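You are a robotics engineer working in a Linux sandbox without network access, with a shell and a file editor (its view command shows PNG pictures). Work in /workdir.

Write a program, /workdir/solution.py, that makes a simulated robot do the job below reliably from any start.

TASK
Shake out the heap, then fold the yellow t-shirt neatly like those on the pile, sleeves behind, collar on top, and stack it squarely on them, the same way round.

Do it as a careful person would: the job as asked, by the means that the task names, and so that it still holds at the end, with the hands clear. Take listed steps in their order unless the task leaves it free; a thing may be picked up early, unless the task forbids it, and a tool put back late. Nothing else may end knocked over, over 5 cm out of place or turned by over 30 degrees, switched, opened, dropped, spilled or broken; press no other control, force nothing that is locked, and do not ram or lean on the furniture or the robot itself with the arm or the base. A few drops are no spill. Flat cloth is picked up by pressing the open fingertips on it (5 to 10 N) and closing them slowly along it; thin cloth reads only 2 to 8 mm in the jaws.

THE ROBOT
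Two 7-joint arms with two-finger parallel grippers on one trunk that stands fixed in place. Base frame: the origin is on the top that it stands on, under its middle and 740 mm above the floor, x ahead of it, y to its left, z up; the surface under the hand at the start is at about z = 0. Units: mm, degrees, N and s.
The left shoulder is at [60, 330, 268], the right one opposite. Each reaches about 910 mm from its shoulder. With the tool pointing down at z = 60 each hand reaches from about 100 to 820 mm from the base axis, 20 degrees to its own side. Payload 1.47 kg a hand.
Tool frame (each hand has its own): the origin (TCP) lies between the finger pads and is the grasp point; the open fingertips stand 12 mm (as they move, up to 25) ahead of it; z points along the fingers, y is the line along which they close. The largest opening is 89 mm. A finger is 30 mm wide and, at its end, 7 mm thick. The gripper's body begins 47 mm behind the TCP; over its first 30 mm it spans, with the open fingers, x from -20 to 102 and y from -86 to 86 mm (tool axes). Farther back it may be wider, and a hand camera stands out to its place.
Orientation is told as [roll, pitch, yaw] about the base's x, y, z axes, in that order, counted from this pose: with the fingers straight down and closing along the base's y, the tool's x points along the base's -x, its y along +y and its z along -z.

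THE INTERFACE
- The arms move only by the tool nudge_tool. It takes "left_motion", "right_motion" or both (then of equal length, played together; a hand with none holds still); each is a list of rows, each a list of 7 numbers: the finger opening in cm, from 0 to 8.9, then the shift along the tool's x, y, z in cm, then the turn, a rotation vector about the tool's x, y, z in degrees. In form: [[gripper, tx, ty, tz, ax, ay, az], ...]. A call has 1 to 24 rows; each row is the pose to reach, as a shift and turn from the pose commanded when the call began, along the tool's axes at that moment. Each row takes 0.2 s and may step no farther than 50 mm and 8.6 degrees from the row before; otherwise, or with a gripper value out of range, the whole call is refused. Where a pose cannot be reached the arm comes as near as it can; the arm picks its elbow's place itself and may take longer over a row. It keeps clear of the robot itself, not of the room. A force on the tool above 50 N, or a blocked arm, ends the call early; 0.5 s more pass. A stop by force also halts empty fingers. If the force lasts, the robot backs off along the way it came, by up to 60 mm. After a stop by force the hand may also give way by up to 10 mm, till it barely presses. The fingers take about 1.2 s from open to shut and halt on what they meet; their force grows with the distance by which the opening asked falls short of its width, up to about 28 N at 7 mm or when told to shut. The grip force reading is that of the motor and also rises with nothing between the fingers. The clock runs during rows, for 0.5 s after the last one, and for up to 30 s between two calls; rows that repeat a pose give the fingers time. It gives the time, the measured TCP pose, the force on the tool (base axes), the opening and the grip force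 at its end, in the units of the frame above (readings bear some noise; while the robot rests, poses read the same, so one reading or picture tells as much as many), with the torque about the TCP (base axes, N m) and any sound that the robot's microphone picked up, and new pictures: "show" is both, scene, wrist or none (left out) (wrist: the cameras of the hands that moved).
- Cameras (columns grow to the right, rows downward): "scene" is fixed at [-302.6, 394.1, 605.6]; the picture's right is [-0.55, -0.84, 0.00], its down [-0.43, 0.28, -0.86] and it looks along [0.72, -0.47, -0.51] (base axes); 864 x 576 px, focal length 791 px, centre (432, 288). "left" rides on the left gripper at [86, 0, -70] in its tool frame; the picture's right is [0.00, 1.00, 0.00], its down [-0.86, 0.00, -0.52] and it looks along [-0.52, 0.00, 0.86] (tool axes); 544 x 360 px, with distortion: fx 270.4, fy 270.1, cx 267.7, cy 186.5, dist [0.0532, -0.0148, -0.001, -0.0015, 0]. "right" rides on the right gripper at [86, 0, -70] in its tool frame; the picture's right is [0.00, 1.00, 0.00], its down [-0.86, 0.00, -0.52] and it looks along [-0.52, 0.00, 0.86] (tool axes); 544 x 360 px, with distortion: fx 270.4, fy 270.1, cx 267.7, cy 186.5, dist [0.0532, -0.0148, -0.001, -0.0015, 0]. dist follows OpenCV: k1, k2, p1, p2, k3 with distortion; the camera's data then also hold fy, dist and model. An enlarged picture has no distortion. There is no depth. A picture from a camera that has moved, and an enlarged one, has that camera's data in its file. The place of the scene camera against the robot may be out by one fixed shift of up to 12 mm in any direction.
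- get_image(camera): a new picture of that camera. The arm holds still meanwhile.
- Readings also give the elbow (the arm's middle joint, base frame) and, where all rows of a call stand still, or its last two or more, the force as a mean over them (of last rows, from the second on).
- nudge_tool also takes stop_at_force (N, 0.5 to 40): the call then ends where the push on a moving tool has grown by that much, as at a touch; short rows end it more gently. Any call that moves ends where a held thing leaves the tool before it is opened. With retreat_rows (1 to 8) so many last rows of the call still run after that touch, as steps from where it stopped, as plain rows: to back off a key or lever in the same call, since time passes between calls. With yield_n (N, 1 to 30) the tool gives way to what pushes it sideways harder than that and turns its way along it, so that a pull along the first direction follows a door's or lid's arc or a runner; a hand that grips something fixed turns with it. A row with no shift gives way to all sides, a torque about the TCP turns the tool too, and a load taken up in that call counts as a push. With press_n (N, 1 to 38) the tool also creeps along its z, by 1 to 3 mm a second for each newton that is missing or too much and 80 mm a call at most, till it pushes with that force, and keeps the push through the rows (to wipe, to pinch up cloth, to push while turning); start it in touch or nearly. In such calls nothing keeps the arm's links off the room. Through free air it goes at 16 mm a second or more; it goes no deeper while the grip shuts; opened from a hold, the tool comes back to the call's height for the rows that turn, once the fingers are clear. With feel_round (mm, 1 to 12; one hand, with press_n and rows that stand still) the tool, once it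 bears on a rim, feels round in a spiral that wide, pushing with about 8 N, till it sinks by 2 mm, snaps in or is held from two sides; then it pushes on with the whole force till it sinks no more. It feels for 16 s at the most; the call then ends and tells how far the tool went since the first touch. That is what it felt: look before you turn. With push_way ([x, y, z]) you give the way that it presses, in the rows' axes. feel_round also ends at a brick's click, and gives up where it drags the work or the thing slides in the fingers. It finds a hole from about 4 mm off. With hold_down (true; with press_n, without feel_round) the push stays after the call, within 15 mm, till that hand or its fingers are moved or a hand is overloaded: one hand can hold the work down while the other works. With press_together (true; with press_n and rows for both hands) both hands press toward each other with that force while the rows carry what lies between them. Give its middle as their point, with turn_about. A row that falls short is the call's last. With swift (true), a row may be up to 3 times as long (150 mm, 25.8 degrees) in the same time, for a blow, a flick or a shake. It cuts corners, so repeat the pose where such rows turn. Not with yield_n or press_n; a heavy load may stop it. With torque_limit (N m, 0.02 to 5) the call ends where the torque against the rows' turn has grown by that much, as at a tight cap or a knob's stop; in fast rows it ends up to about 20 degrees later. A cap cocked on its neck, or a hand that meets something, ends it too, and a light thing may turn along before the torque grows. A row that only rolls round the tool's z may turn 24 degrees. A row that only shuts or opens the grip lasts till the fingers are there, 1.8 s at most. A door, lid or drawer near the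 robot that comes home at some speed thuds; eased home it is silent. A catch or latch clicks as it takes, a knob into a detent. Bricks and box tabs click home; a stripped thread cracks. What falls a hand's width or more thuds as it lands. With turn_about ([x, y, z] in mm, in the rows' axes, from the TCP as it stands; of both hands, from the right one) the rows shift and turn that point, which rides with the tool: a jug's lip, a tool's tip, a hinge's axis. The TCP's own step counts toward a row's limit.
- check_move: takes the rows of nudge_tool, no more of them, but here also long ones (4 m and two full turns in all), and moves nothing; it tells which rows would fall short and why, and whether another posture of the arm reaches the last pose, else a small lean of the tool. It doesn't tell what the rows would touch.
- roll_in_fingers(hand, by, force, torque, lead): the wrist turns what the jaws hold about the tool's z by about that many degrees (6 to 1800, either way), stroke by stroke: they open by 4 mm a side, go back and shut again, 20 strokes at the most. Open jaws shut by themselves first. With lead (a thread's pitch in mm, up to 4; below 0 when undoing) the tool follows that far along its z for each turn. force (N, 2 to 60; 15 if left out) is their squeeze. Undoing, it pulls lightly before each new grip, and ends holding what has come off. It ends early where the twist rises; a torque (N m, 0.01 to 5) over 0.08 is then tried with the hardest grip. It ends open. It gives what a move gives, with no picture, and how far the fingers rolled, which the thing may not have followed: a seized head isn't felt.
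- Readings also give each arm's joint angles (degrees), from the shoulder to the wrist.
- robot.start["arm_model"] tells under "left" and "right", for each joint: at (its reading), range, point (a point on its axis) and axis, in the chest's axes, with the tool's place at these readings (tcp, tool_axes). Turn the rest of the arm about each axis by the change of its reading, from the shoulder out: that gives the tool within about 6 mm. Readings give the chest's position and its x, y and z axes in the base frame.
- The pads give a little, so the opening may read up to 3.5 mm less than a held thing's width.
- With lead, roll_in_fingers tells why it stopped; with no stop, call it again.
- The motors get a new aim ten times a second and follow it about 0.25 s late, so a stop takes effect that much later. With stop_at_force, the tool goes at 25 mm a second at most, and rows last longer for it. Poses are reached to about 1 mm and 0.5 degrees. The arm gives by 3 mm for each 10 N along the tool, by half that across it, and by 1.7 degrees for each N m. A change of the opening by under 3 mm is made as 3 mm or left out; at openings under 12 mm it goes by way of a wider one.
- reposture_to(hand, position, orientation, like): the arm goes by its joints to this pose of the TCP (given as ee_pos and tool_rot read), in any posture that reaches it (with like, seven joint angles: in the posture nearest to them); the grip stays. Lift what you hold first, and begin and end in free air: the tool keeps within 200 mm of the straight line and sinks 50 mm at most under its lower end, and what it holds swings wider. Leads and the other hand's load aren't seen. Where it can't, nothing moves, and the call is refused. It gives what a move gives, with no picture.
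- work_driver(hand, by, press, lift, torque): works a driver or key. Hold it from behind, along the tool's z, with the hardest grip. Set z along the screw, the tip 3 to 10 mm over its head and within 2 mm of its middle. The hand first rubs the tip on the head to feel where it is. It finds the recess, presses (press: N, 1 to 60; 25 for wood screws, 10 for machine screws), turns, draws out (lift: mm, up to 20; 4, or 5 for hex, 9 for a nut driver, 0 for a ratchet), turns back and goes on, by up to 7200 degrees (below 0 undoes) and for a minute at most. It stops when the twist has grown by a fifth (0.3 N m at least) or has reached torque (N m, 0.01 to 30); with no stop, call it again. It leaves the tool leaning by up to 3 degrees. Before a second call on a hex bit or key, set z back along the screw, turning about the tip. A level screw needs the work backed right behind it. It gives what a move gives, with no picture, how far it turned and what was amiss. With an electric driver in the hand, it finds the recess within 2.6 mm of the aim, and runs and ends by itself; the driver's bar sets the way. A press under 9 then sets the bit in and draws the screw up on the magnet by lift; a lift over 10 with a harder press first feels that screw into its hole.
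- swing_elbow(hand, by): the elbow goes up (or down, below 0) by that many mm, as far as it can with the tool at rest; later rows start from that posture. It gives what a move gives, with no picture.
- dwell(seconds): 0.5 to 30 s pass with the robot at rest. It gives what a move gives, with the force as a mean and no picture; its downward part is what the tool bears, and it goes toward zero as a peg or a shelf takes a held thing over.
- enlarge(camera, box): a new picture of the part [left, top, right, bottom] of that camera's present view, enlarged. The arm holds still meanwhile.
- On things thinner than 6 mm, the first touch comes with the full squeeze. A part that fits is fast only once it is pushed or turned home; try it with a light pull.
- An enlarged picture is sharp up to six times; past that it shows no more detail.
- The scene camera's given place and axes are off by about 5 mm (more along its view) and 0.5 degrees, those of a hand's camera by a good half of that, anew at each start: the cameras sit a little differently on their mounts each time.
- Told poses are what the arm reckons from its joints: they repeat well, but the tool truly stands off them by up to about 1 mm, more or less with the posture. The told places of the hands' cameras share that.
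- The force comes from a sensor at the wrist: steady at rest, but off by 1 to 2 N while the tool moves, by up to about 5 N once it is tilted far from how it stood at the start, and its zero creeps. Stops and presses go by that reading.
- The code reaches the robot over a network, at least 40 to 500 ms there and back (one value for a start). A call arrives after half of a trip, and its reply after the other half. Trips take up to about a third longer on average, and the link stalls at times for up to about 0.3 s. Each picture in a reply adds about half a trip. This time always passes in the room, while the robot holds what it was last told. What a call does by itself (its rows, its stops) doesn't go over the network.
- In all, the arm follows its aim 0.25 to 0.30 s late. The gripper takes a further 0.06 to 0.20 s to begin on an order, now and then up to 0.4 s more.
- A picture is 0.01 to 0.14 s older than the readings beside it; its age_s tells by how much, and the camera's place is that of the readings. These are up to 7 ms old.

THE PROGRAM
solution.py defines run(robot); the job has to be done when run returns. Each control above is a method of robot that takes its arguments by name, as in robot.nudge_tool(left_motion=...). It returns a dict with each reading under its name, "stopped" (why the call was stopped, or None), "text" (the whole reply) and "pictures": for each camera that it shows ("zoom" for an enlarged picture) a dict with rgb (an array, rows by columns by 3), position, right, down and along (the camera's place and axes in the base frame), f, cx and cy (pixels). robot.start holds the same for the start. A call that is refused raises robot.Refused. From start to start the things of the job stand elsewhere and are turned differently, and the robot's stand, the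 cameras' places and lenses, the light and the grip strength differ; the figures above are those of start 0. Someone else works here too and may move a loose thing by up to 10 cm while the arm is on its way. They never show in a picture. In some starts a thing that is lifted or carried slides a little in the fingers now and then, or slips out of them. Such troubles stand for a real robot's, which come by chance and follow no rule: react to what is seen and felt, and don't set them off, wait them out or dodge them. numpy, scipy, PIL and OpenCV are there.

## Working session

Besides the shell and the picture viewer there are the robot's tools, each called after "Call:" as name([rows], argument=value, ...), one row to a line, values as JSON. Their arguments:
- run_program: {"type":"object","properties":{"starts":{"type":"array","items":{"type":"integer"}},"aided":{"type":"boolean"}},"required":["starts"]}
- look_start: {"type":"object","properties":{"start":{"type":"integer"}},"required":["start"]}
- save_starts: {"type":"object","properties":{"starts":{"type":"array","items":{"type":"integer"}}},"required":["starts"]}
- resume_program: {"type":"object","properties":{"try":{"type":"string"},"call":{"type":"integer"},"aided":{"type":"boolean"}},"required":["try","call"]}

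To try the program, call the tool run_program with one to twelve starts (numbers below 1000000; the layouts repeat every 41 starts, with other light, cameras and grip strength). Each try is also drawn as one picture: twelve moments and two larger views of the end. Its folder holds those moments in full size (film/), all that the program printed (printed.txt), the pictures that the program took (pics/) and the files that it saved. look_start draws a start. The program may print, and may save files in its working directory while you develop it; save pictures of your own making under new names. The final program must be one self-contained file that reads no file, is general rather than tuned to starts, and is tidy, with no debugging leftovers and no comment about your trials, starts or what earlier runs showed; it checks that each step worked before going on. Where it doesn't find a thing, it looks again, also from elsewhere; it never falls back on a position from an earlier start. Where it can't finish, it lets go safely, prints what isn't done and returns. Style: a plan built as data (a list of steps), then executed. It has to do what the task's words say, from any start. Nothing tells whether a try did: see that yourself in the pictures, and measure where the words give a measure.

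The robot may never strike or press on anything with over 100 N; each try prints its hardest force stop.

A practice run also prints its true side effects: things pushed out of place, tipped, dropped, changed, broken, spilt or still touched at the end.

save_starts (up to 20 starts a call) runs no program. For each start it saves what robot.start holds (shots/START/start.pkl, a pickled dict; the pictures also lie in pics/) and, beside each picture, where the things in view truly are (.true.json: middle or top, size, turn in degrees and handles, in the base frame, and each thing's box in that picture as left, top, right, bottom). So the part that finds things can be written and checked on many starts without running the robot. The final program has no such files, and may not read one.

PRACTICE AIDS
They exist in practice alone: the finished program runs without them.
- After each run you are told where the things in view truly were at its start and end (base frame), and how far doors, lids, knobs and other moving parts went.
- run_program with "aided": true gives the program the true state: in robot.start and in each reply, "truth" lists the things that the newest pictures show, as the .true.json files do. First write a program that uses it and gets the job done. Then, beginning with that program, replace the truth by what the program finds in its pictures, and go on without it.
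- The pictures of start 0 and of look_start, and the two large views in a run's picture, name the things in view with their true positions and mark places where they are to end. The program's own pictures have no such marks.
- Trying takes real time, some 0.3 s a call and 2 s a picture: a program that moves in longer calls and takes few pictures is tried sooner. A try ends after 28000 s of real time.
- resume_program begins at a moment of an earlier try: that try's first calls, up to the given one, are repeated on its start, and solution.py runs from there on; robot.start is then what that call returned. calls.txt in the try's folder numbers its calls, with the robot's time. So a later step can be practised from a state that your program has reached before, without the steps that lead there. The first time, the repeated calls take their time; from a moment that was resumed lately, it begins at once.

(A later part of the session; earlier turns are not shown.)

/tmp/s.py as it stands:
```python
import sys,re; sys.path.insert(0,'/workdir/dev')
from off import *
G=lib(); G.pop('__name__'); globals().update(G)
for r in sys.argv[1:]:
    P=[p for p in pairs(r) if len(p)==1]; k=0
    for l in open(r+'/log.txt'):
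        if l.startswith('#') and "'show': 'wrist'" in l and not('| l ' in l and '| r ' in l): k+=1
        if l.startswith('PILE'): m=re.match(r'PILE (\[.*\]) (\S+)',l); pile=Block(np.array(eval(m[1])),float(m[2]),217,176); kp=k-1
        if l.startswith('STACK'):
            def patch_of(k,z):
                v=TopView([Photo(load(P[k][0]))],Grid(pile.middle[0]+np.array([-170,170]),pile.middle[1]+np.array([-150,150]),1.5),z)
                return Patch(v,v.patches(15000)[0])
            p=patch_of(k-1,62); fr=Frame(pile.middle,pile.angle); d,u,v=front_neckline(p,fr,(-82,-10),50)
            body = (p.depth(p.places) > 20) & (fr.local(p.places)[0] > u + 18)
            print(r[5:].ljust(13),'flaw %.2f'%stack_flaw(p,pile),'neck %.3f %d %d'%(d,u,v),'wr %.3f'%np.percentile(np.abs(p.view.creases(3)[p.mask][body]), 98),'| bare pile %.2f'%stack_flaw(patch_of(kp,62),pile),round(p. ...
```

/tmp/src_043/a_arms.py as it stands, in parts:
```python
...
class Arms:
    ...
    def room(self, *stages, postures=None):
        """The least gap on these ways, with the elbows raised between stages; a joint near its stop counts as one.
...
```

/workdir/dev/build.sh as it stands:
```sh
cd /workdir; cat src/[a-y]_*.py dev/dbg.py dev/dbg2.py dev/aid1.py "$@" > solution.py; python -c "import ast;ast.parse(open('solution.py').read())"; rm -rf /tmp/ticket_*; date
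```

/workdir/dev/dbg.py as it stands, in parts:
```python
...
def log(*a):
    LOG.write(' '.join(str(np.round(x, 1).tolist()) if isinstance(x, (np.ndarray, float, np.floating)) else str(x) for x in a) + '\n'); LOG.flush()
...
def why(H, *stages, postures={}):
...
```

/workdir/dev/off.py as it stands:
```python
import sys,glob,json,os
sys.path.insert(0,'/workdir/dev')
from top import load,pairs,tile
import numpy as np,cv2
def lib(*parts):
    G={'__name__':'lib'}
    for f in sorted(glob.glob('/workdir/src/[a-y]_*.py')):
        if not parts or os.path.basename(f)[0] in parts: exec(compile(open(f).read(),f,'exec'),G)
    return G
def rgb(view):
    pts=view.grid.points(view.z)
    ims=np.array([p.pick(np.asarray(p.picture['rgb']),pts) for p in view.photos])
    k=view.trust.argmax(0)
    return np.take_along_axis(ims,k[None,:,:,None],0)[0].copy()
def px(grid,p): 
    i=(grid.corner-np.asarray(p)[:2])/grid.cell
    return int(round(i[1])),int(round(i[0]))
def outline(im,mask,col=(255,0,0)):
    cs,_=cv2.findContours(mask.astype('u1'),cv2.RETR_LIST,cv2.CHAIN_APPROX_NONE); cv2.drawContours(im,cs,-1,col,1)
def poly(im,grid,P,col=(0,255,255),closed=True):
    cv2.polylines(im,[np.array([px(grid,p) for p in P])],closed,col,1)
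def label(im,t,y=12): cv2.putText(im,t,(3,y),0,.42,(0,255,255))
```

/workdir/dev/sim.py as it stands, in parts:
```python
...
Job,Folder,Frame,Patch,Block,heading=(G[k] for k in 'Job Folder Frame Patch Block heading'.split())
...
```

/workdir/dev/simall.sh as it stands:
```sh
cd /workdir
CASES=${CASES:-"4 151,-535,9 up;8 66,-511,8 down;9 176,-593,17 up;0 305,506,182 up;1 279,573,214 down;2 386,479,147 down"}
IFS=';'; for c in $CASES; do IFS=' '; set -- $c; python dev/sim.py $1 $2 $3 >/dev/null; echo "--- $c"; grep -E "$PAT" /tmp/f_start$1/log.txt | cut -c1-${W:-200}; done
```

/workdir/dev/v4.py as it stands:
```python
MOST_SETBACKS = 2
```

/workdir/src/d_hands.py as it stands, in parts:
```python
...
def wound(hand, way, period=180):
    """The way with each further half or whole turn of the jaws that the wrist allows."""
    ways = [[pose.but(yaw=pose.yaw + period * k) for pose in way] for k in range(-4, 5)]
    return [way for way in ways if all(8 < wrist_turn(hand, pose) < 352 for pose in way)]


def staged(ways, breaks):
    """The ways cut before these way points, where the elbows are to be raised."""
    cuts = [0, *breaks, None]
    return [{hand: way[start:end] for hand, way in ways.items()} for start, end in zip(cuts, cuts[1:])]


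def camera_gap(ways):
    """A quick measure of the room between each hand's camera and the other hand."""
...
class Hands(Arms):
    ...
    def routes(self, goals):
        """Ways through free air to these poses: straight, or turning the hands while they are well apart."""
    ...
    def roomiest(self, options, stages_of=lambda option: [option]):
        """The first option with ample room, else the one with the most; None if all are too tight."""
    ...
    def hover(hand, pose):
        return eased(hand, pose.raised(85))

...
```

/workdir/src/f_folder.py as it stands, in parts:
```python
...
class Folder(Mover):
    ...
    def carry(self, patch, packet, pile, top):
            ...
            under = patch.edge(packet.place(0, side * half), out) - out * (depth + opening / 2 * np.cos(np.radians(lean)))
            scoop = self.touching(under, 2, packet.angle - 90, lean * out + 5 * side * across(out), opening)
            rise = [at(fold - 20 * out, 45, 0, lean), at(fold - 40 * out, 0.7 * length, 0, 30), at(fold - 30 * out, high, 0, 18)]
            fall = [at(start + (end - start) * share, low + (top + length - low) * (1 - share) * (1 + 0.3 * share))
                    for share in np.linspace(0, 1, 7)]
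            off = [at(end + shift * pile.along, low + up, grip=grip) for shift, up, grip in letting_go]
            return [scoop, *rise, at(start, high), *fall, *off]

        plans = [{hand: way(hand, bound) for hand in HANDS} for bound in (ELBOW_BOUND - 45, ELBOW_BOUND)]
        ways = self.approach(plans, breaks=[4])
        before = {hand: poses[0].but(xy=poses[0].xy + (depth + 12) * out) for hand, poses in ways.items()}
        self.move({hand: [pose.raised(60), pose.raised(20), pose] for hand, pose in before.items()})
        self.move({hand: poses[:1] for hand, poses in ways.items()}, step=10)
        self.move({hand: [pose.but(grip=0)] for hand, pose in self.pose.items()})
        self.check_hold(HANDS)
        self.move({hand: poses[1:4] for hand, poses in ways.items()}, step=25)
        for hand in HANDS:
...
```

```bash
cd /workdir && cat > dev/x1.py <<'EOF'
_ap = Folder.approach
def ap(s, plans, breaks=()):
    if breaks:
        for plan in plans:
            L, R = plan['left'], plan['right']
            log('LEANS', [[round(p.lean_x) for p in w] for w in (L, R)])
            for l in wound('left', L):
                for r in wound('right', R):
                    ways = {'left': l, 'right': r}
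                    if camera_gap(ways) > 0:
                        route = s.roomiest(s.routes({h: s.hover(h, w[0]) for h, w in ways.items()}))
                        if route:
                            first, *rest = staged(ways, breaks); st = [{h: route[h] + w for h, w in first.items()}, *rest]
                            log('TRY', round(s.room(*st)), why(s, *st))
    return _ap(s, plans, breaks)
Folder.approach = ap
EOF
X=x1 CASES="0 305,506,182 up;4 151,-535,9 up" W=600 PAT='LEANS|TRY' bash dev/simall.sh
```

```text
--- 0 305,506,182 up
LEANS [[45, 45, 30, 18, 0, 0, 0, 0, 0, 0, 4, 8, 10, 10, 10, 12, 12, 14, 16, 20, 22], [45, 45, 30, 18, -18, -12, -2, 0, 0, 0, 0, 0, 0, 0, 0, 0, 0, 0, 0, 0, 0]]
TRY 6 [(0, 'arms', 6, [24, 0, 2], [[303, 70, 84, 90, 45, 5, 50], [303, -70, 84, -270, 45, -5, 50]]), (1, 'arms', 6, [28, 0, 3], [[241, 313, 125, 93, 20, 5, 36], [240, 167, 118, -267, 0, -5, 36]])]
TRY 15 []
TRY 6 [(0, 'arms', 6, [24, 3, 0], [[303, 70, 84, 270, 45, 5, 50], [303, -70, 84, -90, 45, -5, 50]]), (1, 'arms', 6, [7, 3, 0], [[500, 327, 319, 273, 0, 5, 0], [500, 181, 320, -87, -18, -5, 0]])]
LEANS [[45, 45, 30, 18, 0, 0, 0, 0, 2, 8, 12, 16, 16, 18, 18, 18, 20, 20, 24, 26, 30], [45, 45, 30, 18, -18, -12, -2, 0, 0, 0, 0, 0, 0, 0, 0, 0, 0, 0, 0, 0, 0]]
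TRY 6 [(0, 'arms', 6, [24, 0, 2], [[303, 70, 84, 90, 45, 5, 50], [303, -70, 84, -270, 45, -5, 50]]), (1, 'arms', 6, [25, 0, 3], [[261, 314, 95, 93, 20, 5, 36], [260, 168, 88, -267, 0, -5, 36]])]
TRY 32 []
TRY 6 [(0, 'arms', 6, [24, 3, 0], [[303, 70, 84, 270, 45, 5, 50], [303, -70, 84, -90, 45, -5, 50]]), (1, 'arms', 6, [7, 3, 0], [[500, 327, 319, 273, 0, 5, 0], [500, 181, 320, -87, -18, -5, 0]])]
--- 4 151,-535,9 up
LEANS [[45, 45, 30, 18, 0, 0, 0, 0, 0, 0, 0, 0, 0, 0, 0, 0, 0, 0, 0, 0, 0], [45, 45, 30, 18, 36, 36, 28, 20, 10, 0, 0, 0, 0, 0, 0, 0, 0, 0, 0, 0, 0]]
TRY 6 [(0, 'arms', 6, [24, 0, 2], [[283, 70, 84, 90, 45, 5, 50], [283, -70, 84, -270, 45, -5, 50]]), (1, 'right', 'rear', 15, [12, 13], [302, -312, 203, -275, 10, -5, 0], [25, -40, -22, 152, -8, 75, 106]), (1, 'arms', 6, [10, 0, 2], [[271, -163, 235, 85, 0, 5, 0], [267, -308, 235, -275, 20, -5, 0]])]
TRY 15 [(1, 'right', 'rear', 15, [12, 13], [302, -312, 203, -275, 10, -5, 0], [25, -40, -22, 152, -8, 75, 106])]
TRY 6 [(0, 'arms', 6, [24, 3, 0], [[283, 70, 84, 270, 45, 5, 50], [283, -70, 84, -90, 45, -5, 50]]), (1, 'arms', 6, [10, 2, 0], [[271, -163, 235, 265, 0, 5, 0], [267, -308, 235, -95, 20, -5, 0]])]
LEANS [[45, 45, 30, 18, 0, 0, 0, 0, 0, 0, 0, 0, 0, 0, 0, 0, 0, 0, 0, 0, 0], [45, 45, 30, 18, 42, 42, 38, 28, 20, 10, 0, 0, 0, 0, 0, 0, 0, 0, 0, 0, 0]]
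TRY 6 [(0, 'arms', 6, [24, 0, 2], [[283, 70, 84, 90, 45, 5, 50], [283, -70, 84, -270, 45, -5, 50]]), (1, 'arms', 6, [12, 0, 2], [[310, -166, 202, 85, 0, 5, 0], [306, -312, 202, -275, 20, -5, 0]])]
TRY 32 []
TRY 6 [(0, 'arms', 6, [24, 3, 0], [[283, 70, 84, 270, 45, 5, 50], [283, -70, 84, -90, 45, -5, 50]]), (1, 'arms', 6, [12, 2, 0], [[310, -166, 202, 265, 0, 5, 0], [306, -312, 202, -95, 20, -5, 0]])]
```

```bash
cd /workdir && sed -i 's/(ELBOW_BOUND - 45, ELBOW_BOUND)/(ELBOW_BOUND - 38, ELBOW_BOUND)/' src/f_folder.py && X=x1 CASES="0 305,506,182 up;4 151,-535,9 up" W=140 PAT='LEANS|TRY' bash dev/simall.sh; bash dev/build.sh dev/v4.py
```

```text
--- 0 305,506,182 up
LEANS [[45, 45, 30, 18, 0, 0, 0, 0, 0, 0, 6, 10, 10, 12, 12, 12, 14, 14, 18, 20, 24], [45, 45, 30, 18, -18, -12, -2, 0, 0, 0, 0, 0, 0, 0, 0,
TRY 6 [(0, 'arms', 6, [24, 0, 2], [[303, 70, 84, 90, 45, 5, 50], [303, -70, 84, -270, 45, -5, 50]]), (1, 'arms', 6, [28, 0, 3], [[241, 313, 
TRY 23 []
TRY 6 [(0, 'arms', 6, [24, 3, 0], [[303, 70, 84, 270, 45, 5, 50], [303, -70, 84, -90, 45, -5, 50]]), (1, 'arms', 6, [7, 3, 0], [[500, 327, 3
LEANS [[45, 45, 30, 18, 0, 0, 0, 0, 2, 8, 12, 16, 16, 18, 18, 18, 20, 20, 24, 26, 30], [45, 45, 30, 18, -18, -12, -2, 0, 0, 0, 0, 0, 0, 0, 0
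TRY 6 [(0, 'arms', 6, [24, 0, 2], [[303, 70, 84, 90, 45, 5, 50], [303, -70, 84, -270, 45, -5, 50]]), (1, 'arms', 6, [25, 0, 3], [[261, 314, 
TRY 32 []
TRY 6 [(0, 'arms', 6, [24, 3, 0], [[303, 70, 84, 270, 45, 5, 50], [303, -70, 84, -90, 45, -5, 50]]), (1, 'arms', 6, [7, 3, 0], [[500, 327, 3
--- 4 151,-535,9 up
LEANS [[45, 45, 30, 18, 0, 0, 0, 0, 0, 0, 0, 0, 0, 0, 0, 0, 0, 0, 0, 0, 0], [45, 45, 30, 18, 36, 38, 30, 20, 12, 2, 0, 0, 0, 0, 0, 0, 0, 0, 
TRY 6 [(0, 'arms', 6, [24, 0, 2], [[283, 70, 84, 90, 45, 5, 50], [283, -70, 84, -270, 45, -5, 50]]), (1, 'arms', 6, [10, 0, 2], [[271, -163,
TRY 20 []
TRY 6 [(0, 'arms', 6, [24, 3, 0], [[283, 70, 84, 270, 45, 5, 50], [283, -70, 84, -90, 45, -5, 50]]), (1, 'arms', 6, [10, 2, 0], [[271, -163,
LEANS [[45, 45, 30, 18, 0, 0, 0, 0, 0, 0, 0, 0, 0, 0, 0, 0, 0, 0, 0, 0, 0], [45, 45, 30, 18, 42, 42, 38, 28, 20, 10, 0, 0, 0, 0, 0, 0, 0, 0,
TRY 6 [(0, 'arms', 6, [24, 0, 2], [[283, 70, 84, 90, 45, 5, 50], [283, -70, 84, -270, 45, -5, 50]]), (1, 'arms', 6, [12, 0, 2], [[310, -166,
TRY 32 []
TRY 6 [(0, 'arms', 6, [24, 3, 0], [[283, 70, 84, 270, 45, 5, 50], [283, -70, 84, -90, 45, -5, 50]]), (1, 'arms', 6, [12, 2, 0], [[310, -166,
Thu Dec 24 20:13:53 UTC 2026
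```

Call:
run_program(starts=[42,47,55,56,60,61,62,66,89,49,51,67], aided=true)

```text
start 42: the program ran to its end; ended at 470 s after 198 calls; force stops 0; side effects: none; picture: runs/045_start42/film.png
truly, at the start (base frame, mm): yellow t-shirt middle [209.0, 48.0, 32.0], its own corners (two of the hem, then the upper outer ends) [[213.0, -31.0, 1.0], [204.0, 41.0, 1.0], [307.0, 97.0, 1.0], [132.0, -7.0, 1.0]], the middle of its top edge [231.0, 132.0, 5.0], 21% lying open; folded yellow t-shirt middle [318.0, 484.0, 31.0], turned -64.0 degrees; folded yellow t-shirt middle [325.0, 489.0, 10.0], turned -66.0 degrees
truly, at the end (base frame, mm): yellow t-shirt middle [419.0, 49.0, 15.0], its own corners (two of the hem, then the upper outer ends) [[248.0, -57.0, 2.0], [469.0, -184.0, 10.0], [429.0, 55.0, 30.0], [460.0, 140.0, 5.0]], the middle of its top edge [513.0, 124.0, 14.0], 37% lying open
stack the shirt: it has not come out right
shake out the heap: it has not come out right
Not done: shake out the heap
Not done: spread the shirt
Not done: turn it face down
Not done: fold one side in
Not done: fold the other side in
Not done: fold it in half
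Not done: push the pile near
Not done: stack the shirt

start 47: the program ran to its end; ended at 323 s after 139 calls; force stops 0; side effects: none; picture: runs/045_start47/film.png
truly, at the start (base frame, mm): yellow t-shirt middle [227.0, 42.0, 32.0], its own corners (two of the hem, then the upper outer ends) [[223.0, 121.0, 1.0], [232.0, 49.0, 1.0], [129.0, -7.0, 1.0], [304.0, 97.0, 1.0]], the middle of its top edge [205.0, -42.0, 5.0], 20% lying open; folded yellow t-shirt middle [288.0, 511.0, 31.0], turned -63.0 degrees
truly, at the end (base frame, mm): yellow t-shirt middle [273.0, 497.0, 55.0], its own corners (two of the hem, then the upper outer ends) [[308.0, 557.0, 58.0], [355.0, 480.0, 46.0], [320.0, 482.0, 55.0], [269.0, 536.0, 64.0]], the middle of its top edge [383.0, 575.0, 37.0], 31% lying open

start 55: the program ran to its end; ended at 422 s after 193 calls; force stops 0; side effects: none; picture: runs/045_start55/film.png
truly, at the start (base frame, mm): yellow t-shirt middle [209.0, 48.0, 32.0], its own corners (two of the hem, then the upper outer ends) [[213.0, -31.0, 1.0], [204.0, 41.0, 1.0], [307.0, 98.0, 1.0], [132.0, -7.0, 1.0]], the middle of its top edge [231.0, 132.0, 5.0], 21% lying open; folded yellow t-shirt middle [298.0, 502.0, 31.0], turned -90.0 degrees; folded yellow t-shirt middle [308.0, 505.0, 10.0], turned -92.0 degrees
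truly, at the end (base frame, mm): yellow t-shirt middle [432.0, 33.0, 18.0], its own corners (two of the hem, then the upper outer ends) [[311.0, -14.0, 11.0], [470.0, -165.0, 6.0], [415.0, 25.0, 15.0], [444.0, 126.0, 21.0]], the middle of its top edge [526.0, 82.0, 8.0], 28% lying open
stack the shirt: it has not come out right
shake out the heap: it has not come out right
Not done: shake out the heap
Not done: spread the shirt
Not done: turn it face down
Not done: fold one side in
Not done: fold the other side in
Not done: fold it in half
Not done: push the pile near
Not done: stack the shirt

start 56: the program ran to its end; ended at 450 s after 191 calls; force stops 0; side effects: none; picture: runs/045_start56/film.png
truly, at the start (base frame, mm): yellow t-shirt middle [209.0, 48.0, 32.0], its own corners (two of the hem, then the upper outer ends) [[213.0, -31.0, 1.0], [204.0, 41.0, 1.0], [307.0, 98.0, 1.0], [132.0, -7.0, 1.0]], the middle of its top edge [231.0, 132.0, 5.0], 21% lying open; folded yellow t-shirt middle [366.0, 510.0, 31.0], turned -111.0 degrees; folded yellow t-shirt middle [375.0, 514.0, 10.0], turned -113.0 degrees
truly, at the end (base frame, mm): yellow t-shirt middle [436.0, 35.0, 22.0], its own corners (two of the hem, then the upper outer ends) [[310.0, -37.0, 2.0], [463.0, -172.0, 11.0], [451.0, 7.0, 26.0], [458.0, 133.0, 20.0]], the middle of its top edge [478.0, 93.0, 1.0], 25% lying open
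stack the shirt: it has not come out right
shake out the heap: it has not come out right
Not done: shake out the heap
Not done: spread the shirt
Not done: turn it face down
Not done: fold one side in
Not done: fold the other side in
Not done: fold it in half
Not done: push the pile near
Not done: stack the shirt

start 60: the program ran to its end; ended at 338 s after 139 calls; force stops 0; side effects: none; picture: runs/045_start60/film.png
truly, at the start (base frame, mm): yellow t-shirt middle [227.0, 42.0, 32.0], its own corners (two of the hem, then the upper outer ends) [[223.0, 121.0, 1.0], [232.0, 49.0, 1.0], [129.0, -7.0, 1.0], [304.0, 97.0, 1.0]], the middle of its top edge [205.0, -42.0, 5.0], 20% lying open; folded yellow t-shirt middle [361.0, 521.0, 31.0], turned -86.0 degrees; folded yellow t-shirt middle [373.0, 528.0, 10.0], turned -89.0 degrees
truly, at the end (base frame, mm): yellow t-shirt middle [346.0, 518.0, 57.0], its own corners (two of the hem, then the upper outer ends) [[406.0, 563.0, 48.0], [416.0, 485.0, 45.0], [350.0, 478.0, 65.0], [354.0, 531.0, 61.0]], the middle of its top edge [476.0, 517.0, 36.0], 29% lying open; folded yellow t-shirt middle [355.0, 522.0, 31.0], turned -84.0 degrees

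start 61: the program ran to its end; ended at 292 s after 139 calls; force stops 0; side effects: none; picture: runs/045_start61/film.png
truly, at the start (base frame, mm): yellow t-shirt middle [227.0, 42.0, 32.0], its own corners (two of the hem, then the upper outer ends) [[223.0, 121.0, 1.0], [232.0, 49.0, 1.0], [129.0, -7.0, 1.0], [304.0, 97.0, 1.0]], the middle of its top edge [205.0, -42.0, 5.0], 20% lying open; folded yellow t-shirt middle [368.0, 482.0, 31.0], turned -85.0 degrees; folded yellow t-shirt middle [380.0, 490.0, 10.0], turned -87.0 degrees
truly, at the end (base frame, mm): yellow t-shirt middle [331.0, 481.0, 56.0], its own corners (two of the hem, then the upper outer ends) [[380.0, 537.0, 47.0], [408.0, 437.0, 44.0], [353.0, 507.0, 61.0], [330.0, 475.0, 69.0]], the middle of its top edge [463.0, 492.0, 43.0], 29% lying open

start 62: the program ran to its end; ended at 381 s after 169 calls; force stops 0; side effects: none; picture: runs/045_start62/film.png
truly, at the start (base frame, mm): yellow t-shirt middle [209.0, 48.0, 32.0], its own corners (two of the hem, then the upper outer ends) [[213.0, -31.0, 1.0], [204.0, 41.0, 1.0], [307.0, 97.0, 1.0], [132.0, -7.0, 1.0]], the middle of its top edge [231.0, 132.0, 5.0], 21% lying open; folded yellow t-shirt middle [290.0, 501.0, 31.0], turned -117.0 degrees; folded yellow t-shirt middle [298.0, 505.0, 10.0], turned -120.0 degrees
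truly, at the end (base frame, mm): yellow t-shirt middle [276.0, 510.0, 56.0], its own corners (two of the hem, then the upper outer ends) [[363.0, 507.0, 45.0], [312.0, 424.0, 45.0], [274.0, 474.0, 62.0], [303.0, 540.0, 53.0]], the middle of its top edge [384.0, 453.0, 43.0], 30% lying open

start 66: the program ran to its end; ended at 313 s after 137 calls; force stops 0; side effects: none; picture: runs/045_start66/film.png
truly, at the start (base frame, mm): yellow t-shirt middle [227.0, 42.0, 32.0], its own corners (two of the hem, then the upper outer ends) [[223.0, 121.0, 1.0], [232.0, 49.0, 1.0], [129.0, -7.0, 1.0], [304.0, 97.0, 1.0]], the middle of its top edge [205.0, -42.0, 5.0], 20% lying open; folded yellow t-shirt middle [311.0, 483.0, 31.0], turned -72.0 degrees; folded yellow t-shirt middle [320.0, 494.0, 10.0], turned -74.0 degrees
truly, at the end (base frame, mm): yellow t-shirt middle [293.0, 476.0, 56.0], its own corners (two of the hem, then the upper outer ends) [[345.0, 554.0, 47.0], [376.0, 466.0, 47.0], [320.0, 445.0, 65.0], [274.0, 511.0, 59.0]], the middle of its top edge [416.0, 513.0, 43.0], 29% lying open; folded yellow t-shirt middle [313.0, 484.0, 31.0], turned -70.0 degrees

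start 89: the program ran to its end; ended at 465 s after 203 calls; force stops 0; side effects: none; picture: runs/045_start89/film.png
truly, at the start (base frame, mm): yellow t-shirt middle [209.0, 48.0, 32.0], its own corners (two of the hem, then the upper outer ends) [[213.0, -31.0, 1.0], [204.0, 41.0, 1.0], [307.0, 98.0, 1.0], [132.0, -7.0, 1.0]], the middle of its top edge [231.0, 132.0, 5.0], 21% lying open; folded yellow t-shirt middle [279.0, 479.0, 31.0], turned -108.0 degrees; folded yellow t-shirt middle [289.0, 481.0, 10.0], turned -111.0 degrees
truly, at the end (base frame, mm): yellow t-shirt middle [297.0, 110.0, 27.0], its own corners (two of the hem, then the upper outer ends) [[377.0, 161.0, 2.0], [245.0, 37.0, 1.0], [357.0, 95.0, 1.0], [324.0, 188.0, 39.0]], the middle of its top edge [350.0, 74.0, 37.0], 18% lying open
stack the shirt: it has not come out right
shake out the heap: the right hand holds nothing
Not done: shake out the heap
Not done: spread the shirt
Not done: turn it face down
Not done: fold one side in
Not done: fold the other side in
Not done: fold it in half
Not done: push the pile near
Not done: stack the shirt

start 49: the program ran to its end; ended at 361 s after 153 calls; force stops 0; side effects: none; picture: runs/045_start49/film.png
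truly, at the start (base frame, mm): yellow t-shirt middle [241.0, 2.0, 32.0], its own corners (two of the hem, then the upper outer ends) [[237.0, 81.0, 1.0], [246.0, 9.0, 1.0], [143.0, -47.0, 1.0], [318.0, 57.0, 1.0]], the middle of its top edge [219.0, -82.0, 5.0], 21% lying open
truly, at the end (base frame, mm): yellow t-shirt middle [82.0, -519.0, 54.0], its own corners (two of the hem, then the upper outer ends) [[2.0, -580.0, 48.0], [2.0, -482.0, 52.0], [52.0, -510.0, 57.0], [62.0, -540.0, 52.0]], the middle of its top edge [-35.0, -539.0, 43.0], 30% lying open; folded yellow t-shirt middle [68.0, -522.0, 31.0], turned 98.0 degrees; folded yellow t-shirt middle [61.0, -525.0, 10.0], turned 96.0 degrees

start 51: the program ran to its end; ended at 391 s after 162 calls; force stops 0; side effects: none; picture: runs/045_start51/film.png
truly, at the start (base frame, mm): yellow t-shirt middle [241.0, 2.0, 32.0], its own corners (two of the hem, then the upper outer ends) [[237.0, 81.0, 1.0], [246.0, 9.0, 1.0], [143.0, -47.0, 1.0], [318.0, 57.0, 1.0]], the middle of its top edge [219.0, -82.0, 5.0], 21% lying open
truly, at the end (base frame, mm): yellow t-shirt middle [134.0, -559.0, 54.0], its own corners (two of the hem, then the upper outer ends) [[96.0, -617.0, 51.0], [73.0, -548.0, 52.0], [55.0, -531.0, 51.0], [93.0, -581.0, 53.0]], the middle of its top edge [23.0, -624.0, 41.0], 32% lying open; folded yellow t-shirt middle [125.0, -565.0, 31.0], turned 116.0 degrees; folded yellow t-shirt middle [122.0, -562.0, 10.0], turned 115.0 degrees

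start 67: the program ran to its end; ended at 102 s after 49 calls; force stops 0; side effects: none; picture: runs/045_start67/film.png
truly, at the start (base frame, mm): yellow t-shirt middle [223.0, 8.0, 32.0], its own corners (two of the hem, then the upper outer ends) [[227.0, -71.0, 1.0], [218.0, 1.0, 1.0], [321.0, 57.0, 1.0], [146.0, -47.0, 1.0]], the middle of its top edge [245.0, 92.0, 5.0], 20% lying open
truly, at the end (base frame, mm): yellow t-shirt middle [288.0, -20.0, 5.0], its own corners (two of the hem, then the upper outer ends) [[89.0, -145.0, 4.0], [77.0, 151.0, 4.0], [384.0, 174.0, 1.0], [381.0, -230.0, 10.0]], the middle of its top edge [488.0, -35.0, 3.0], 89% lying open
turn it face down: out of reach
turn it face down: out of reach
Not done: shake out the heap
Not done: spread the shirt
Not done: turn it face down
Not done: fold one side in
Not done: fold the other side in
Not done: fold it in half
Not done: push the pile near
Not done: stack the shirt
```

```bash
cd /workdir; sed -i 's/(-82,-10),50)/(-82,-10),50)/' /tmp/s.py; python /tmp/s.py runs/045_* | cut -d'|' -f1; python dev/stacks.py runs/045_* | cut -c1-14,54-; grep -E "=====|PRINT|why|rooms|FIT|LOOK|FACE" runs/045_start67/log.txt | cut -c1-330
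```

```text
045_start42   flaw 1.52 neck 0.062 -34 -32 wr 0.080 
045_start47   flaw 0.64 neck 0.074 -58 -10 wr 0.029 
045_start49   flaw 0.60 neck 0.059 -46 0 wr 0.031 
045_start51   flaw 0.74 neck 0.060 -60 -6 wr 0.029 
045_start55   flaw 1.24 neck 0.056 -62 -26 wr 0.037 
045_start56   flaw 1.05 neck 0.054 -54 -22 wr 0.029 
045_start60   flaw 0.86 neck 0.050 -60 18 wr 0.032 
045_start61   flaw 0.83 neck 0.067 -40 2 wr 0.070 
045_start62   flaw 0.60 neck 0.059 -52 6 wr 0.051 
045_start66   flaw 0.59 neck 0.072 -48 4 wr 0.050 
045_start89   flaw 1.27 neck 0.063 -80 0 wr 0.028 
045_start42   -2  true neck   -87  -24  rough 0.088 top 82.0 over 152.4
045_start47   -2  true neck  -119  -13  rough 0.032 top 77.0 over 64.1
045_start49   -2  true neck  -103   -2  rough 0.036 top 79.0 over 60.3
045_start51   -2  true neck  -115   -4  rough 0.033 top 76.0 over 71.0
045_start55   -2  true neck  -117  -24  rough 0.040 top 78.0 over 123.8
045_start56   -2  true neck  -114  -20  rough 0.032 top 78.0 over 104.8
045_start60   -2  true neck  -118   17  rough 0.037 top 80.0 over 85.7
045_start61   -2  true neck  -101    6  rough 0.075 top 84.0 over 83.80000305175781
045_start62   -4  true neck  -105    2  rough 0.054 top 79.0 over 60.099998474121094
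045_start66   -4  true neck  -106   10  rough 0.054 top 79.0 over 58.79999923706055
045_start89   -2  true neck  -122   -1  rough 0.030 top 78.0 over 118.2
===== find the pile
===== shake out the heap
LOOK [224.9, 9.4] 27677
FIT () [-111.8, 6.5] -0.4 miss 80.1 157.6
    rooms [16, 35] 0.1s
LOOK [342.5, -13.9] 89791
===== spread the shirt
    rooms [-19, -12, -48, -43, 29] 0.2s
LOOK [280.0, -16.7] 134487
FIT () [493.8, -25.6] 177.4 miss 5.4 20.3
===== turn it face down
FIT () [493.8, -25.6] 177.4 miss 5.4 20.3
FACE down [493.8, -25.6] 177.4 seen False
    rooms [-104, -70, -134, -109, -6, -2, -17, -15] 0.3s
    why [(0, 'left', 'fixed', 13, [13, 0, 1], [92, 128, 28, 92, 0, -4, 40], [59, -26, 32, 178, 26, 31, -23]), (0, 'left', 'rear', 4, [18, 13], [172, 130, 216, 91, 0, -3, 0], [47, -50, 13, 157, 8, 75, -36]), (0, 'right', 'fixed', 13, [13, 0, 1], [96, -134, 28, -88, 0, 6, 40], [56, -26, 35, 177, 26, 34, -27]), (0, 'right', 'rear',
PRINT turn it face down: out of reach
LOOK [280.1, -16.7] 132572
FIT () [492.0, -24.3] 177.6 miss 6.2 20.5
FIT () [492.0, -24.3] 177.6 miss 6.2 20.5
===== turn it face down
FIT () [492.0, -24.3] 177.6 miss 6.2 20.5
FACE down [492.0, -24.3] 177.6 seen False
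    rooms [-102, -69, -133, -109, -4, -1, -15, -14] 0.3s
    why [(0, 'left', 'fixed', 14, [13, 0, 1], [94, 127, 28, 91, 0, -4, 40], [59, -25, 32, 177, 26, 31, -24]), (0, 'left', 'rear', 5, [18, 13], [173, 129, 216, 91, 0, -3, 0], [46, -50, 13, 157, 8, 75, -37]), (0, 'right', 'fixed', 13, [13, 0, 1], [96, -133, 28, -89, 0, 6, 40], [56, -26, 35, 177, 26, 34, -27]), (0, 'right', 'rear',
PRINT turn it face down: out of reach
LOOK [279.9, -16.8] 132597
PRINT Not done: shake out the heap
PRINT Not done: spread the shirt
PRINT Not done: turn it face down
PRINT Not done: fold one side in
PRINT Not done: fold the other side in
PRINT Not done: fold it in half
PRINT Not done: push the pile near
PRINT Not done: stack the shirt
```

View /workdir/pics/a.jpg

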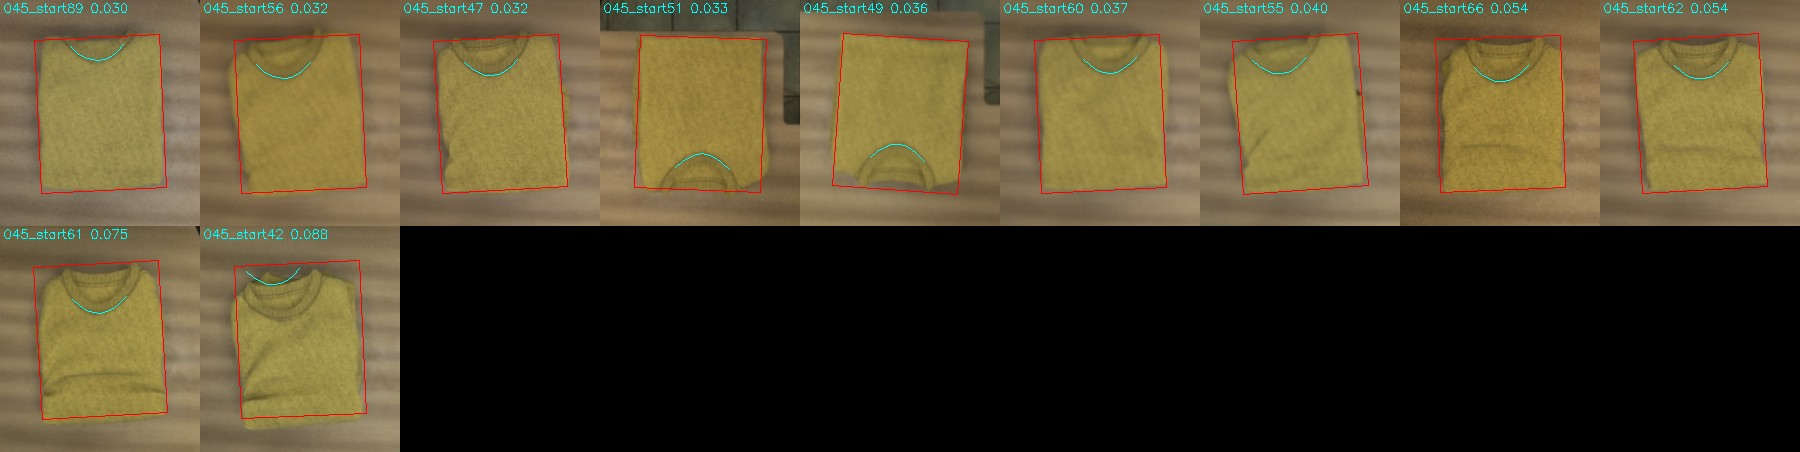

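```bash
cd /workdir; wc -l src/*.py; cat src/g_job.py
```

```text
  280 src/a_arms.py
  102 src/b_vision.py
  110 src/c_shapes.py
  200 src/d_hands.py
  224 src/e_pile.py
  215 src/f_folder.py
  304 src/g_job.py
 1435 total


BENCH = Grid((20, 620), (-390, 390), 1.5)
ROOM = Grid((-150, 620), (-800, 800), 4)
LOOKOUTS = ((330, 110), (260, 200), (400, 280))
PILE_TOP, STACK_TOP, PILE_SIZE = 42, 62, {"length": 217, "width": 176}
BARE_PILE_AREA = 35000
STAGE_SLACK, HOME_SLACK = (45, 25, 9), (24, 24, 12)
NEAREST_X, HALF_FOLD_X = 90, 320
MOST_PUSHES, MOST_SETBACKS = 6, 20


def lookout(hand, place=LOOKOUTS[0]):
    return Pose.at((place[0], SIDE[hand] * place[1]), 440, 0, (26, 0), OPEN)


def by_hands(tips):
    return dict(zip(HANDS, sorted(tips, key=lambda tip: -tip[1])))


class Job:
    """The steps of the job, and the checks that tell whether each has worked."""

    def __init__(self, robot):
        self.hands = Folder(robot)
        self.shirt = self.frame = self.packet = self.stack = None
        self.pile = self.pile_hand = self.home = self.lane = None
        self.hem_side, self.last_corner, self.broken_shakes, self.flaw_allowed = -1, None, 0, 1.0

    def photos(self, place):
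        hands = self.hands
        for hand in HANDS:
            if abs(hands.pose[hand].y) > 350 or abs(hands.joints(hand)[0] - SHOULDER_TURN) > 110:
                hands.swing(hand, lookout(hand), hands.upright(hand, lookout(hand), SHOULDER_TURN))
        hands.go_to({hand: lookout(hand, place) for hand in HANDS}, show="wrist")
        photos = [Photo(hands.reply["pictures"][hand]) for hand in HANDS]
        hands.square_elbows()
        return photos

    def look(self, z=3):
        """Finds the shirt on the table, from other places too if need be; it stays None if there is none."""
        self.shirt = None
        for place in LOOKOUTS:
            view = TopView(self.photos(place), BENCH, z)
            view.cloth &= ~BENCH.fill(self.pile.outline(25))
            patches = [Patch(view, mask) for mask in view.patches(12000)]
            if patches:
                self.shirt = min(patches, key=lambda patch: abs(patch.middle[1]))
                return
        raise Setback("the shirt is not to be seen")

    def pile_patch(self, place, z):
        """The pile from straight above, from a second and a third place if it does not show whole."""
        for shift in ((0, 0), (50, 30), (-40, -30)):
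            view = self.hands.view_from_above(self.pile_hand, place + shift, z)
            patch = min((Patch(view, mask) for mask in view.patches(15000)), default=None,
                        key=lambda patch: np.linalg.norm(patch.middle - place))
            if patch and patch.area > 30000 and np.linalg.norm(patch.middle - place) < 70:
                return patch
            place = patch.middle if patch else place
        raise Setback("the pile is not to be seen")

    def look_at_pile(self):
        patch = self.pile_patch(self.pile.middle, STACK_TOP if self.stack else PILE_TOP)
        block = block_around(patch, self.pile.angle)
        self.pile = (block.moved_like(self.stack.block, self.stack.pile) if self.stack else block)._replace(**PILE_SIZE)

    def find_pile(self):
        for place in LOOKOUTS:
            view = TopView(self.photos(place), ROOM, PILE_TOP)
            middles = [ROOM.places(mask).mean(0) for mask in view.patches(8000)]
            if len(middles) > 1:
                middle = max(middles, key=lambda middle: abs(middle[1]))
                self.pile_hand = "left" if middle[1] > 0 else "right"
                patch = self.pile_patch(middle, PILE_TOP)
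                block = block_around(patch)
                near, far = collar_lines(patch, block)
                self.pile = block._replace(angle=block.angle + 180 * (far > near), **PILE_SIZE)
                self.lane = table_end(patch) - 55
                return

    def pile_is_known(self):
        return self.pile is not None

    @property
    def collar_side(self):
        """The end along x at which the collar of the open shirt has to lie, to end up like the pile's."""
        return 1 if self.pile.along[0] > 0 else -1

    def shake_out(self):
        """Shakes the shirt by its farthest tips; where that has not opened it, by the corners that hung lowest."""
        self.look()
        ends = self.shirt.far_ends()
        if self.lies_flat(slack=14):
            ends = list(self.sleeve_tips().values())
        elif self.last_corner is not None:
            ends = self.shirt.tip(self.last_corner - self.shirt.middle, self.last_corner), self.shirt.tip((-1, 0))
        self.last_corner, self.broken_shakes = None, self.broken_shakes + 1
        self.hands.shake_by_sleeves(self.shirt, by_hands(ends), 1)
        self.last_corner = self.hands.pose["left" if ends[1][1] > ends[0][1] else "right"].xy
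        self.hem_side, self.broken_shakes = -1, 0
        self.look()

    def hem_shows(self):
        corners = hem_corners(self.shirt, np.array([self.hem_side, 0.0]))
        return self.shirt.area > 72000 and 265 < np.linalg.norm(corners["left"] - corners["right"]) < 350

    def spread(self):
        """Hangs the shirt by its hem and lays it flat; a far hem is then unrolled by drawing the shirt near."""
        self.last_corner = None
        self.hands.shake_by_hem(self.shirt, self.hem_side)
        self.look()
        near = self.shirt.tip((-1, 0))[0]
        spots = [(near + 55, self.shirt.middle[1] + side * 105) for side in (1, -1)]
        if self.hem_side > 0 and near > NEAREST_X + 15 and self.shirt.depth(spots).min() > 5:
            self.hands.drag(by_hands(np.array(spots)), np.array([NEAREST_X - near, 0]))
            self.look()

    def lies_flat(self, folded_sides=(), slack=7):
        angles = [90 + 90 * self.collar_side] if folded_sides else range(0, 360, 45)
        frame, misses = fit_outline(self.shirt, folded_sides, angles)
        if misses.mean() > slack or misses.max() > 4.5 * slack:
            return False
        self.frame = frame
        return True

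    def sleeve_tips(self):
        return by_hands(self.shirt.tip(side * self.frame.side, self.frame.place(130, side * 200)) for side in (1, -1))

    def shows_front(self):
        return front_neckline(self.shirt, self.frame, (58, 84), 10)[0] > 0.018

    def askew(self):
        """By how much the open shirt is turned from the way that it has to lie."""
        return abs(wrap(self.frame.angle - 90 - 90 * self.collar_side))

    def turn(self):
        """Lays the open shirt smooth and face down, with its collar at the right end."""
        if self.lies_turned():
            return
        face_up, askew, tips = self.shows_front(), self.askew(), self.sleeve_tips()
        if face_up == (askew < 90):
            left_at = self.hands.turn_by_sleeves(self.shirt, tips)
            self.look()
            tips = {OTHER[hand]: self.shirt.tip(left_at[hand] - left_at[OTHER[hand]], left_at[hand]) for hand in HANDS}
        if face_up or askew > 30:
            self.hands.shake_by_sleeves(self.shirt, tips, self.collar_side)
            self.look()
        self.hem_side = -self.collar_side
        if self.hem_shows():
            self.spread()

    def lies_turned(self):
        return self.lies_flat(slack=4.6) and self.askew() < 12 and not self.shows_front()

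    def fold_side(self, side, sleeve_landing):
        frame = centred_on_collar(self.shirt, self.frame)
        outward = side * frame.side
        sleeve = np.clip(frame.local(self.shirt.tip(outward, frame.place(130, side * 200)))[0], 90, 150) - 15
        flaps = [Flap(self.shirt.edge(frame.place(u), outward), frame.place(u, side * (PACKET_HALF_WIDTH + bend)), landing)
                 for u, bend, landing in ((sleeve, 11, sleeve_landing), (SHIRT_LENGTH - 28, 3, 14))]
        self.hands.fold(flaps, -outward, SIDE_BITE)
        self.look(8)

    def fold_in_half(self):
        """Folds the far end over onto the near one, so that the collar's half has the packet's length."""
        frame = self.frame
        way = frame.along * self.collar_side
        crease = frame.place(frame.local(self.shirt.tip(-frame.along))[0] + PACKET_LENGTH + 21)
        flaps = [Flap(self.shirt.edge(frame.place(200, v), -way), crease, 26) for v in (70, -70)]
        self.hands.fold(flaps, way, END_BITE, np.clip(HALF_FOLD_X - crease[0], 0, 65))
        self.look(22)

    def is_packet(self):
        packet = self.packet = block_around(self.shirt, 0)
        return (160 < packet.length < 255 and abs(packet.width - 2 * PACKET_HALF_WIDTH) < 22
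                and self.shirt.area > 0.82 * packet.length * packet.width)

    def stage(self):
        side = SIDE[self.pile_hand]
        return self.pile._replace(middle=np.multiply(STAGE, [1, side]), angle=wrap(3 * side, self.pile.angle, 180))

    def push_pile(self, goal, slack):
        """Pushes the pile toward a goal, looking after each push, till it is there or no push would help."""
        for _ in range(MOST_PUSHES):
            trip = Trip(goal, slack, max(self.lane, self.home.middle[0] + 15), not self.stack)
            end = self.pile.off(goal, slack) > 1 and self.hands.push(self.pile_hand, self.pile, trip)
            if not end:
                return
            self.pile = end
            self.look_at_pile()

    def push_pile_near(self):
        self.look_at_pile()
        self.home = self.home or self.pile
        self.push_pile(self.stage(), STAGE_SLACK)

    def both_are_ready(self):
        return self.pile.off(self.stage(), STAGE_SLACK) < NEAR_ENOUGH and self.is_packet()

    def stack_packet(self):
        self.look(22)
        if not self.is_packet():
            raise Setback("the packet has come undone")
        self.hands.carry(self.shirt, self.packet, self.pile, PILE_TOP)
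        self.look_at_stack()

    def look_at_stack(self):
        patch = self.pile_patch(self.pile.middle, STACK_TOP)
        stack = Stack(block_around(patch, self.pile.angle), self.pile, stack_flaw(patch, self.pile))
        self.stack = None if patch.area < BARE_PILE_AREA and stack.flaw < 1 else stack

    def is_stacked(self):
        return self.stack is not None and self.stack.flaw < self.flaw_allowed

    def push_pile_back(self):
        self.look_at_pile()
        self.push_pile(self.home, HOME_SLACK)

    def pile_is_home(self):
        return self.home is None or self.pile.off(self.home, HOME_SLACK) < NEAR_ENOUGH

    def survey(self):
        """Looks for the shirt on the table, and else on the pile."""
        with suppress(Setback, self.hands.robot.Refused):
            if not self.is_stacked():
                self.look(8)
        with suppress(Setback, self.hands.robot.Refused):
            if not (self.shirt or self.stack or self.pile_is_home()):
                self.look_at_stack()

    def gather(self):
        """Takes the shirt up wherever it lies, from the pile too, and lays it across the bench."""
        spot = self.shirt.places[self.shirt.depth(self.shirt.places).argmax()] if self.shirt else self.pile.middle
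        self.flaw_allowed += 0.15 * (self.stack is not None)
        self.stack, self.last_corner, self.broken_shakes = None, None, 0
        self.hands.gather(spot, -SIDE[self.pile_hand])
        self.look()

    def lies_clear(self):
        return self.pile.gap_to(self.shirt.rim.T).min() > 35


Step = namedtuple("Step", "name action check")

PUSH_NEAR = Step("push the pile near", Job.push_pile_near, Job.both_are_ready)
PUT_BACK = Step("push the pile back", Job.push_pile_back, Job.pile_is_home)
GATHER = Step("gather the shirt up", Job.gather, Job.lies_clear)
FOLD = [
    Step("shake out the heap", Job.shake_out, Job.hem_shows),
    Step("spread the shirt", Job.spread, Job.lies_flat),
    Step("turn it face down", Job.turn, Job.lies_turned),
    Step("fold one side in", partial(Job.fold_side, side=1, sleeve_landing=16), partial(Job.lies_flat, folded_sides=(1,))),
    Step("fold the other side in", partial(Job.fold_side, side=-1, sleeve_landing=28),
         partial(Job.lies_flat, folded_sides=(1, -1))),
    Step("fold it in half", Job.fold_in_half, Job.is_packet),
    PUSH_NEAR,
    Step("stack the shirt", Job.stack_packet, Job.is_stacked),
]
PLAN = [Step("find the pile", Job.find_pile, Job.pile_is_known), *FOLD, PUT_BACK]


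def attempt(job, step):
    """Does a step and tells whether it has worked; if not, the hands are left empty."""
    try:
        step.action(job)
        if step.check(job):
            return True
        print(f"{step.name}: it has not come out right")
    except (Setback, job.hands.robot.Refused) as setback:
        print(f"{step.name}: {setback}")
        job.hands.let_go()
    return False


def steps_left(job, failed, stuck):
    """The plan from here on, by a fresh look at how far the job has come; when stuck, the folding begins anew."""
    if not job.pile_is_known():
        return PLAN
    job.survey()
    if job.is_stacked():
        return [PUT_BACK]
    tried = FOLD[:FOLD.index(failed) + 1] if job.shirt and failed in FOLD and not stuck else []
    done = max((number for number, step in enumerate(tried, 1) if step.check(job)), default=0)
    if PUSH_NEAR in FOLD[done + 1:] and not job.pile_is_home():
        in_the_way = not job.lies_clear() if job.shirt else job.stack
        return [*([GATHER] if in_the_way else []), PUT_BACK, *PLAN[1:]]
    if job.shirt and job.broken_shakes > 1:
        return [GATHER, *PLAN[1:]]
    return PLAN[1 + done:]


def run(robot):
    job, steps, failures = Job(robot), PLAN, [None]
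    while steps and len(failures) <= MOST_SETBACKS:
        if attempt(job, steps[0]):
            steps = steps[1:]
        else:
            failures.append(steps[0])
            steps = steps_left(job, steps[0], failures[-1] is failures[-2])
    if job.pile_is_home() or attempt(job, PUT_BACK):
        steps = [step for step in steps if step is not PUT_BACK]
    for step in steps:
        print("Not done:", step.name)
```

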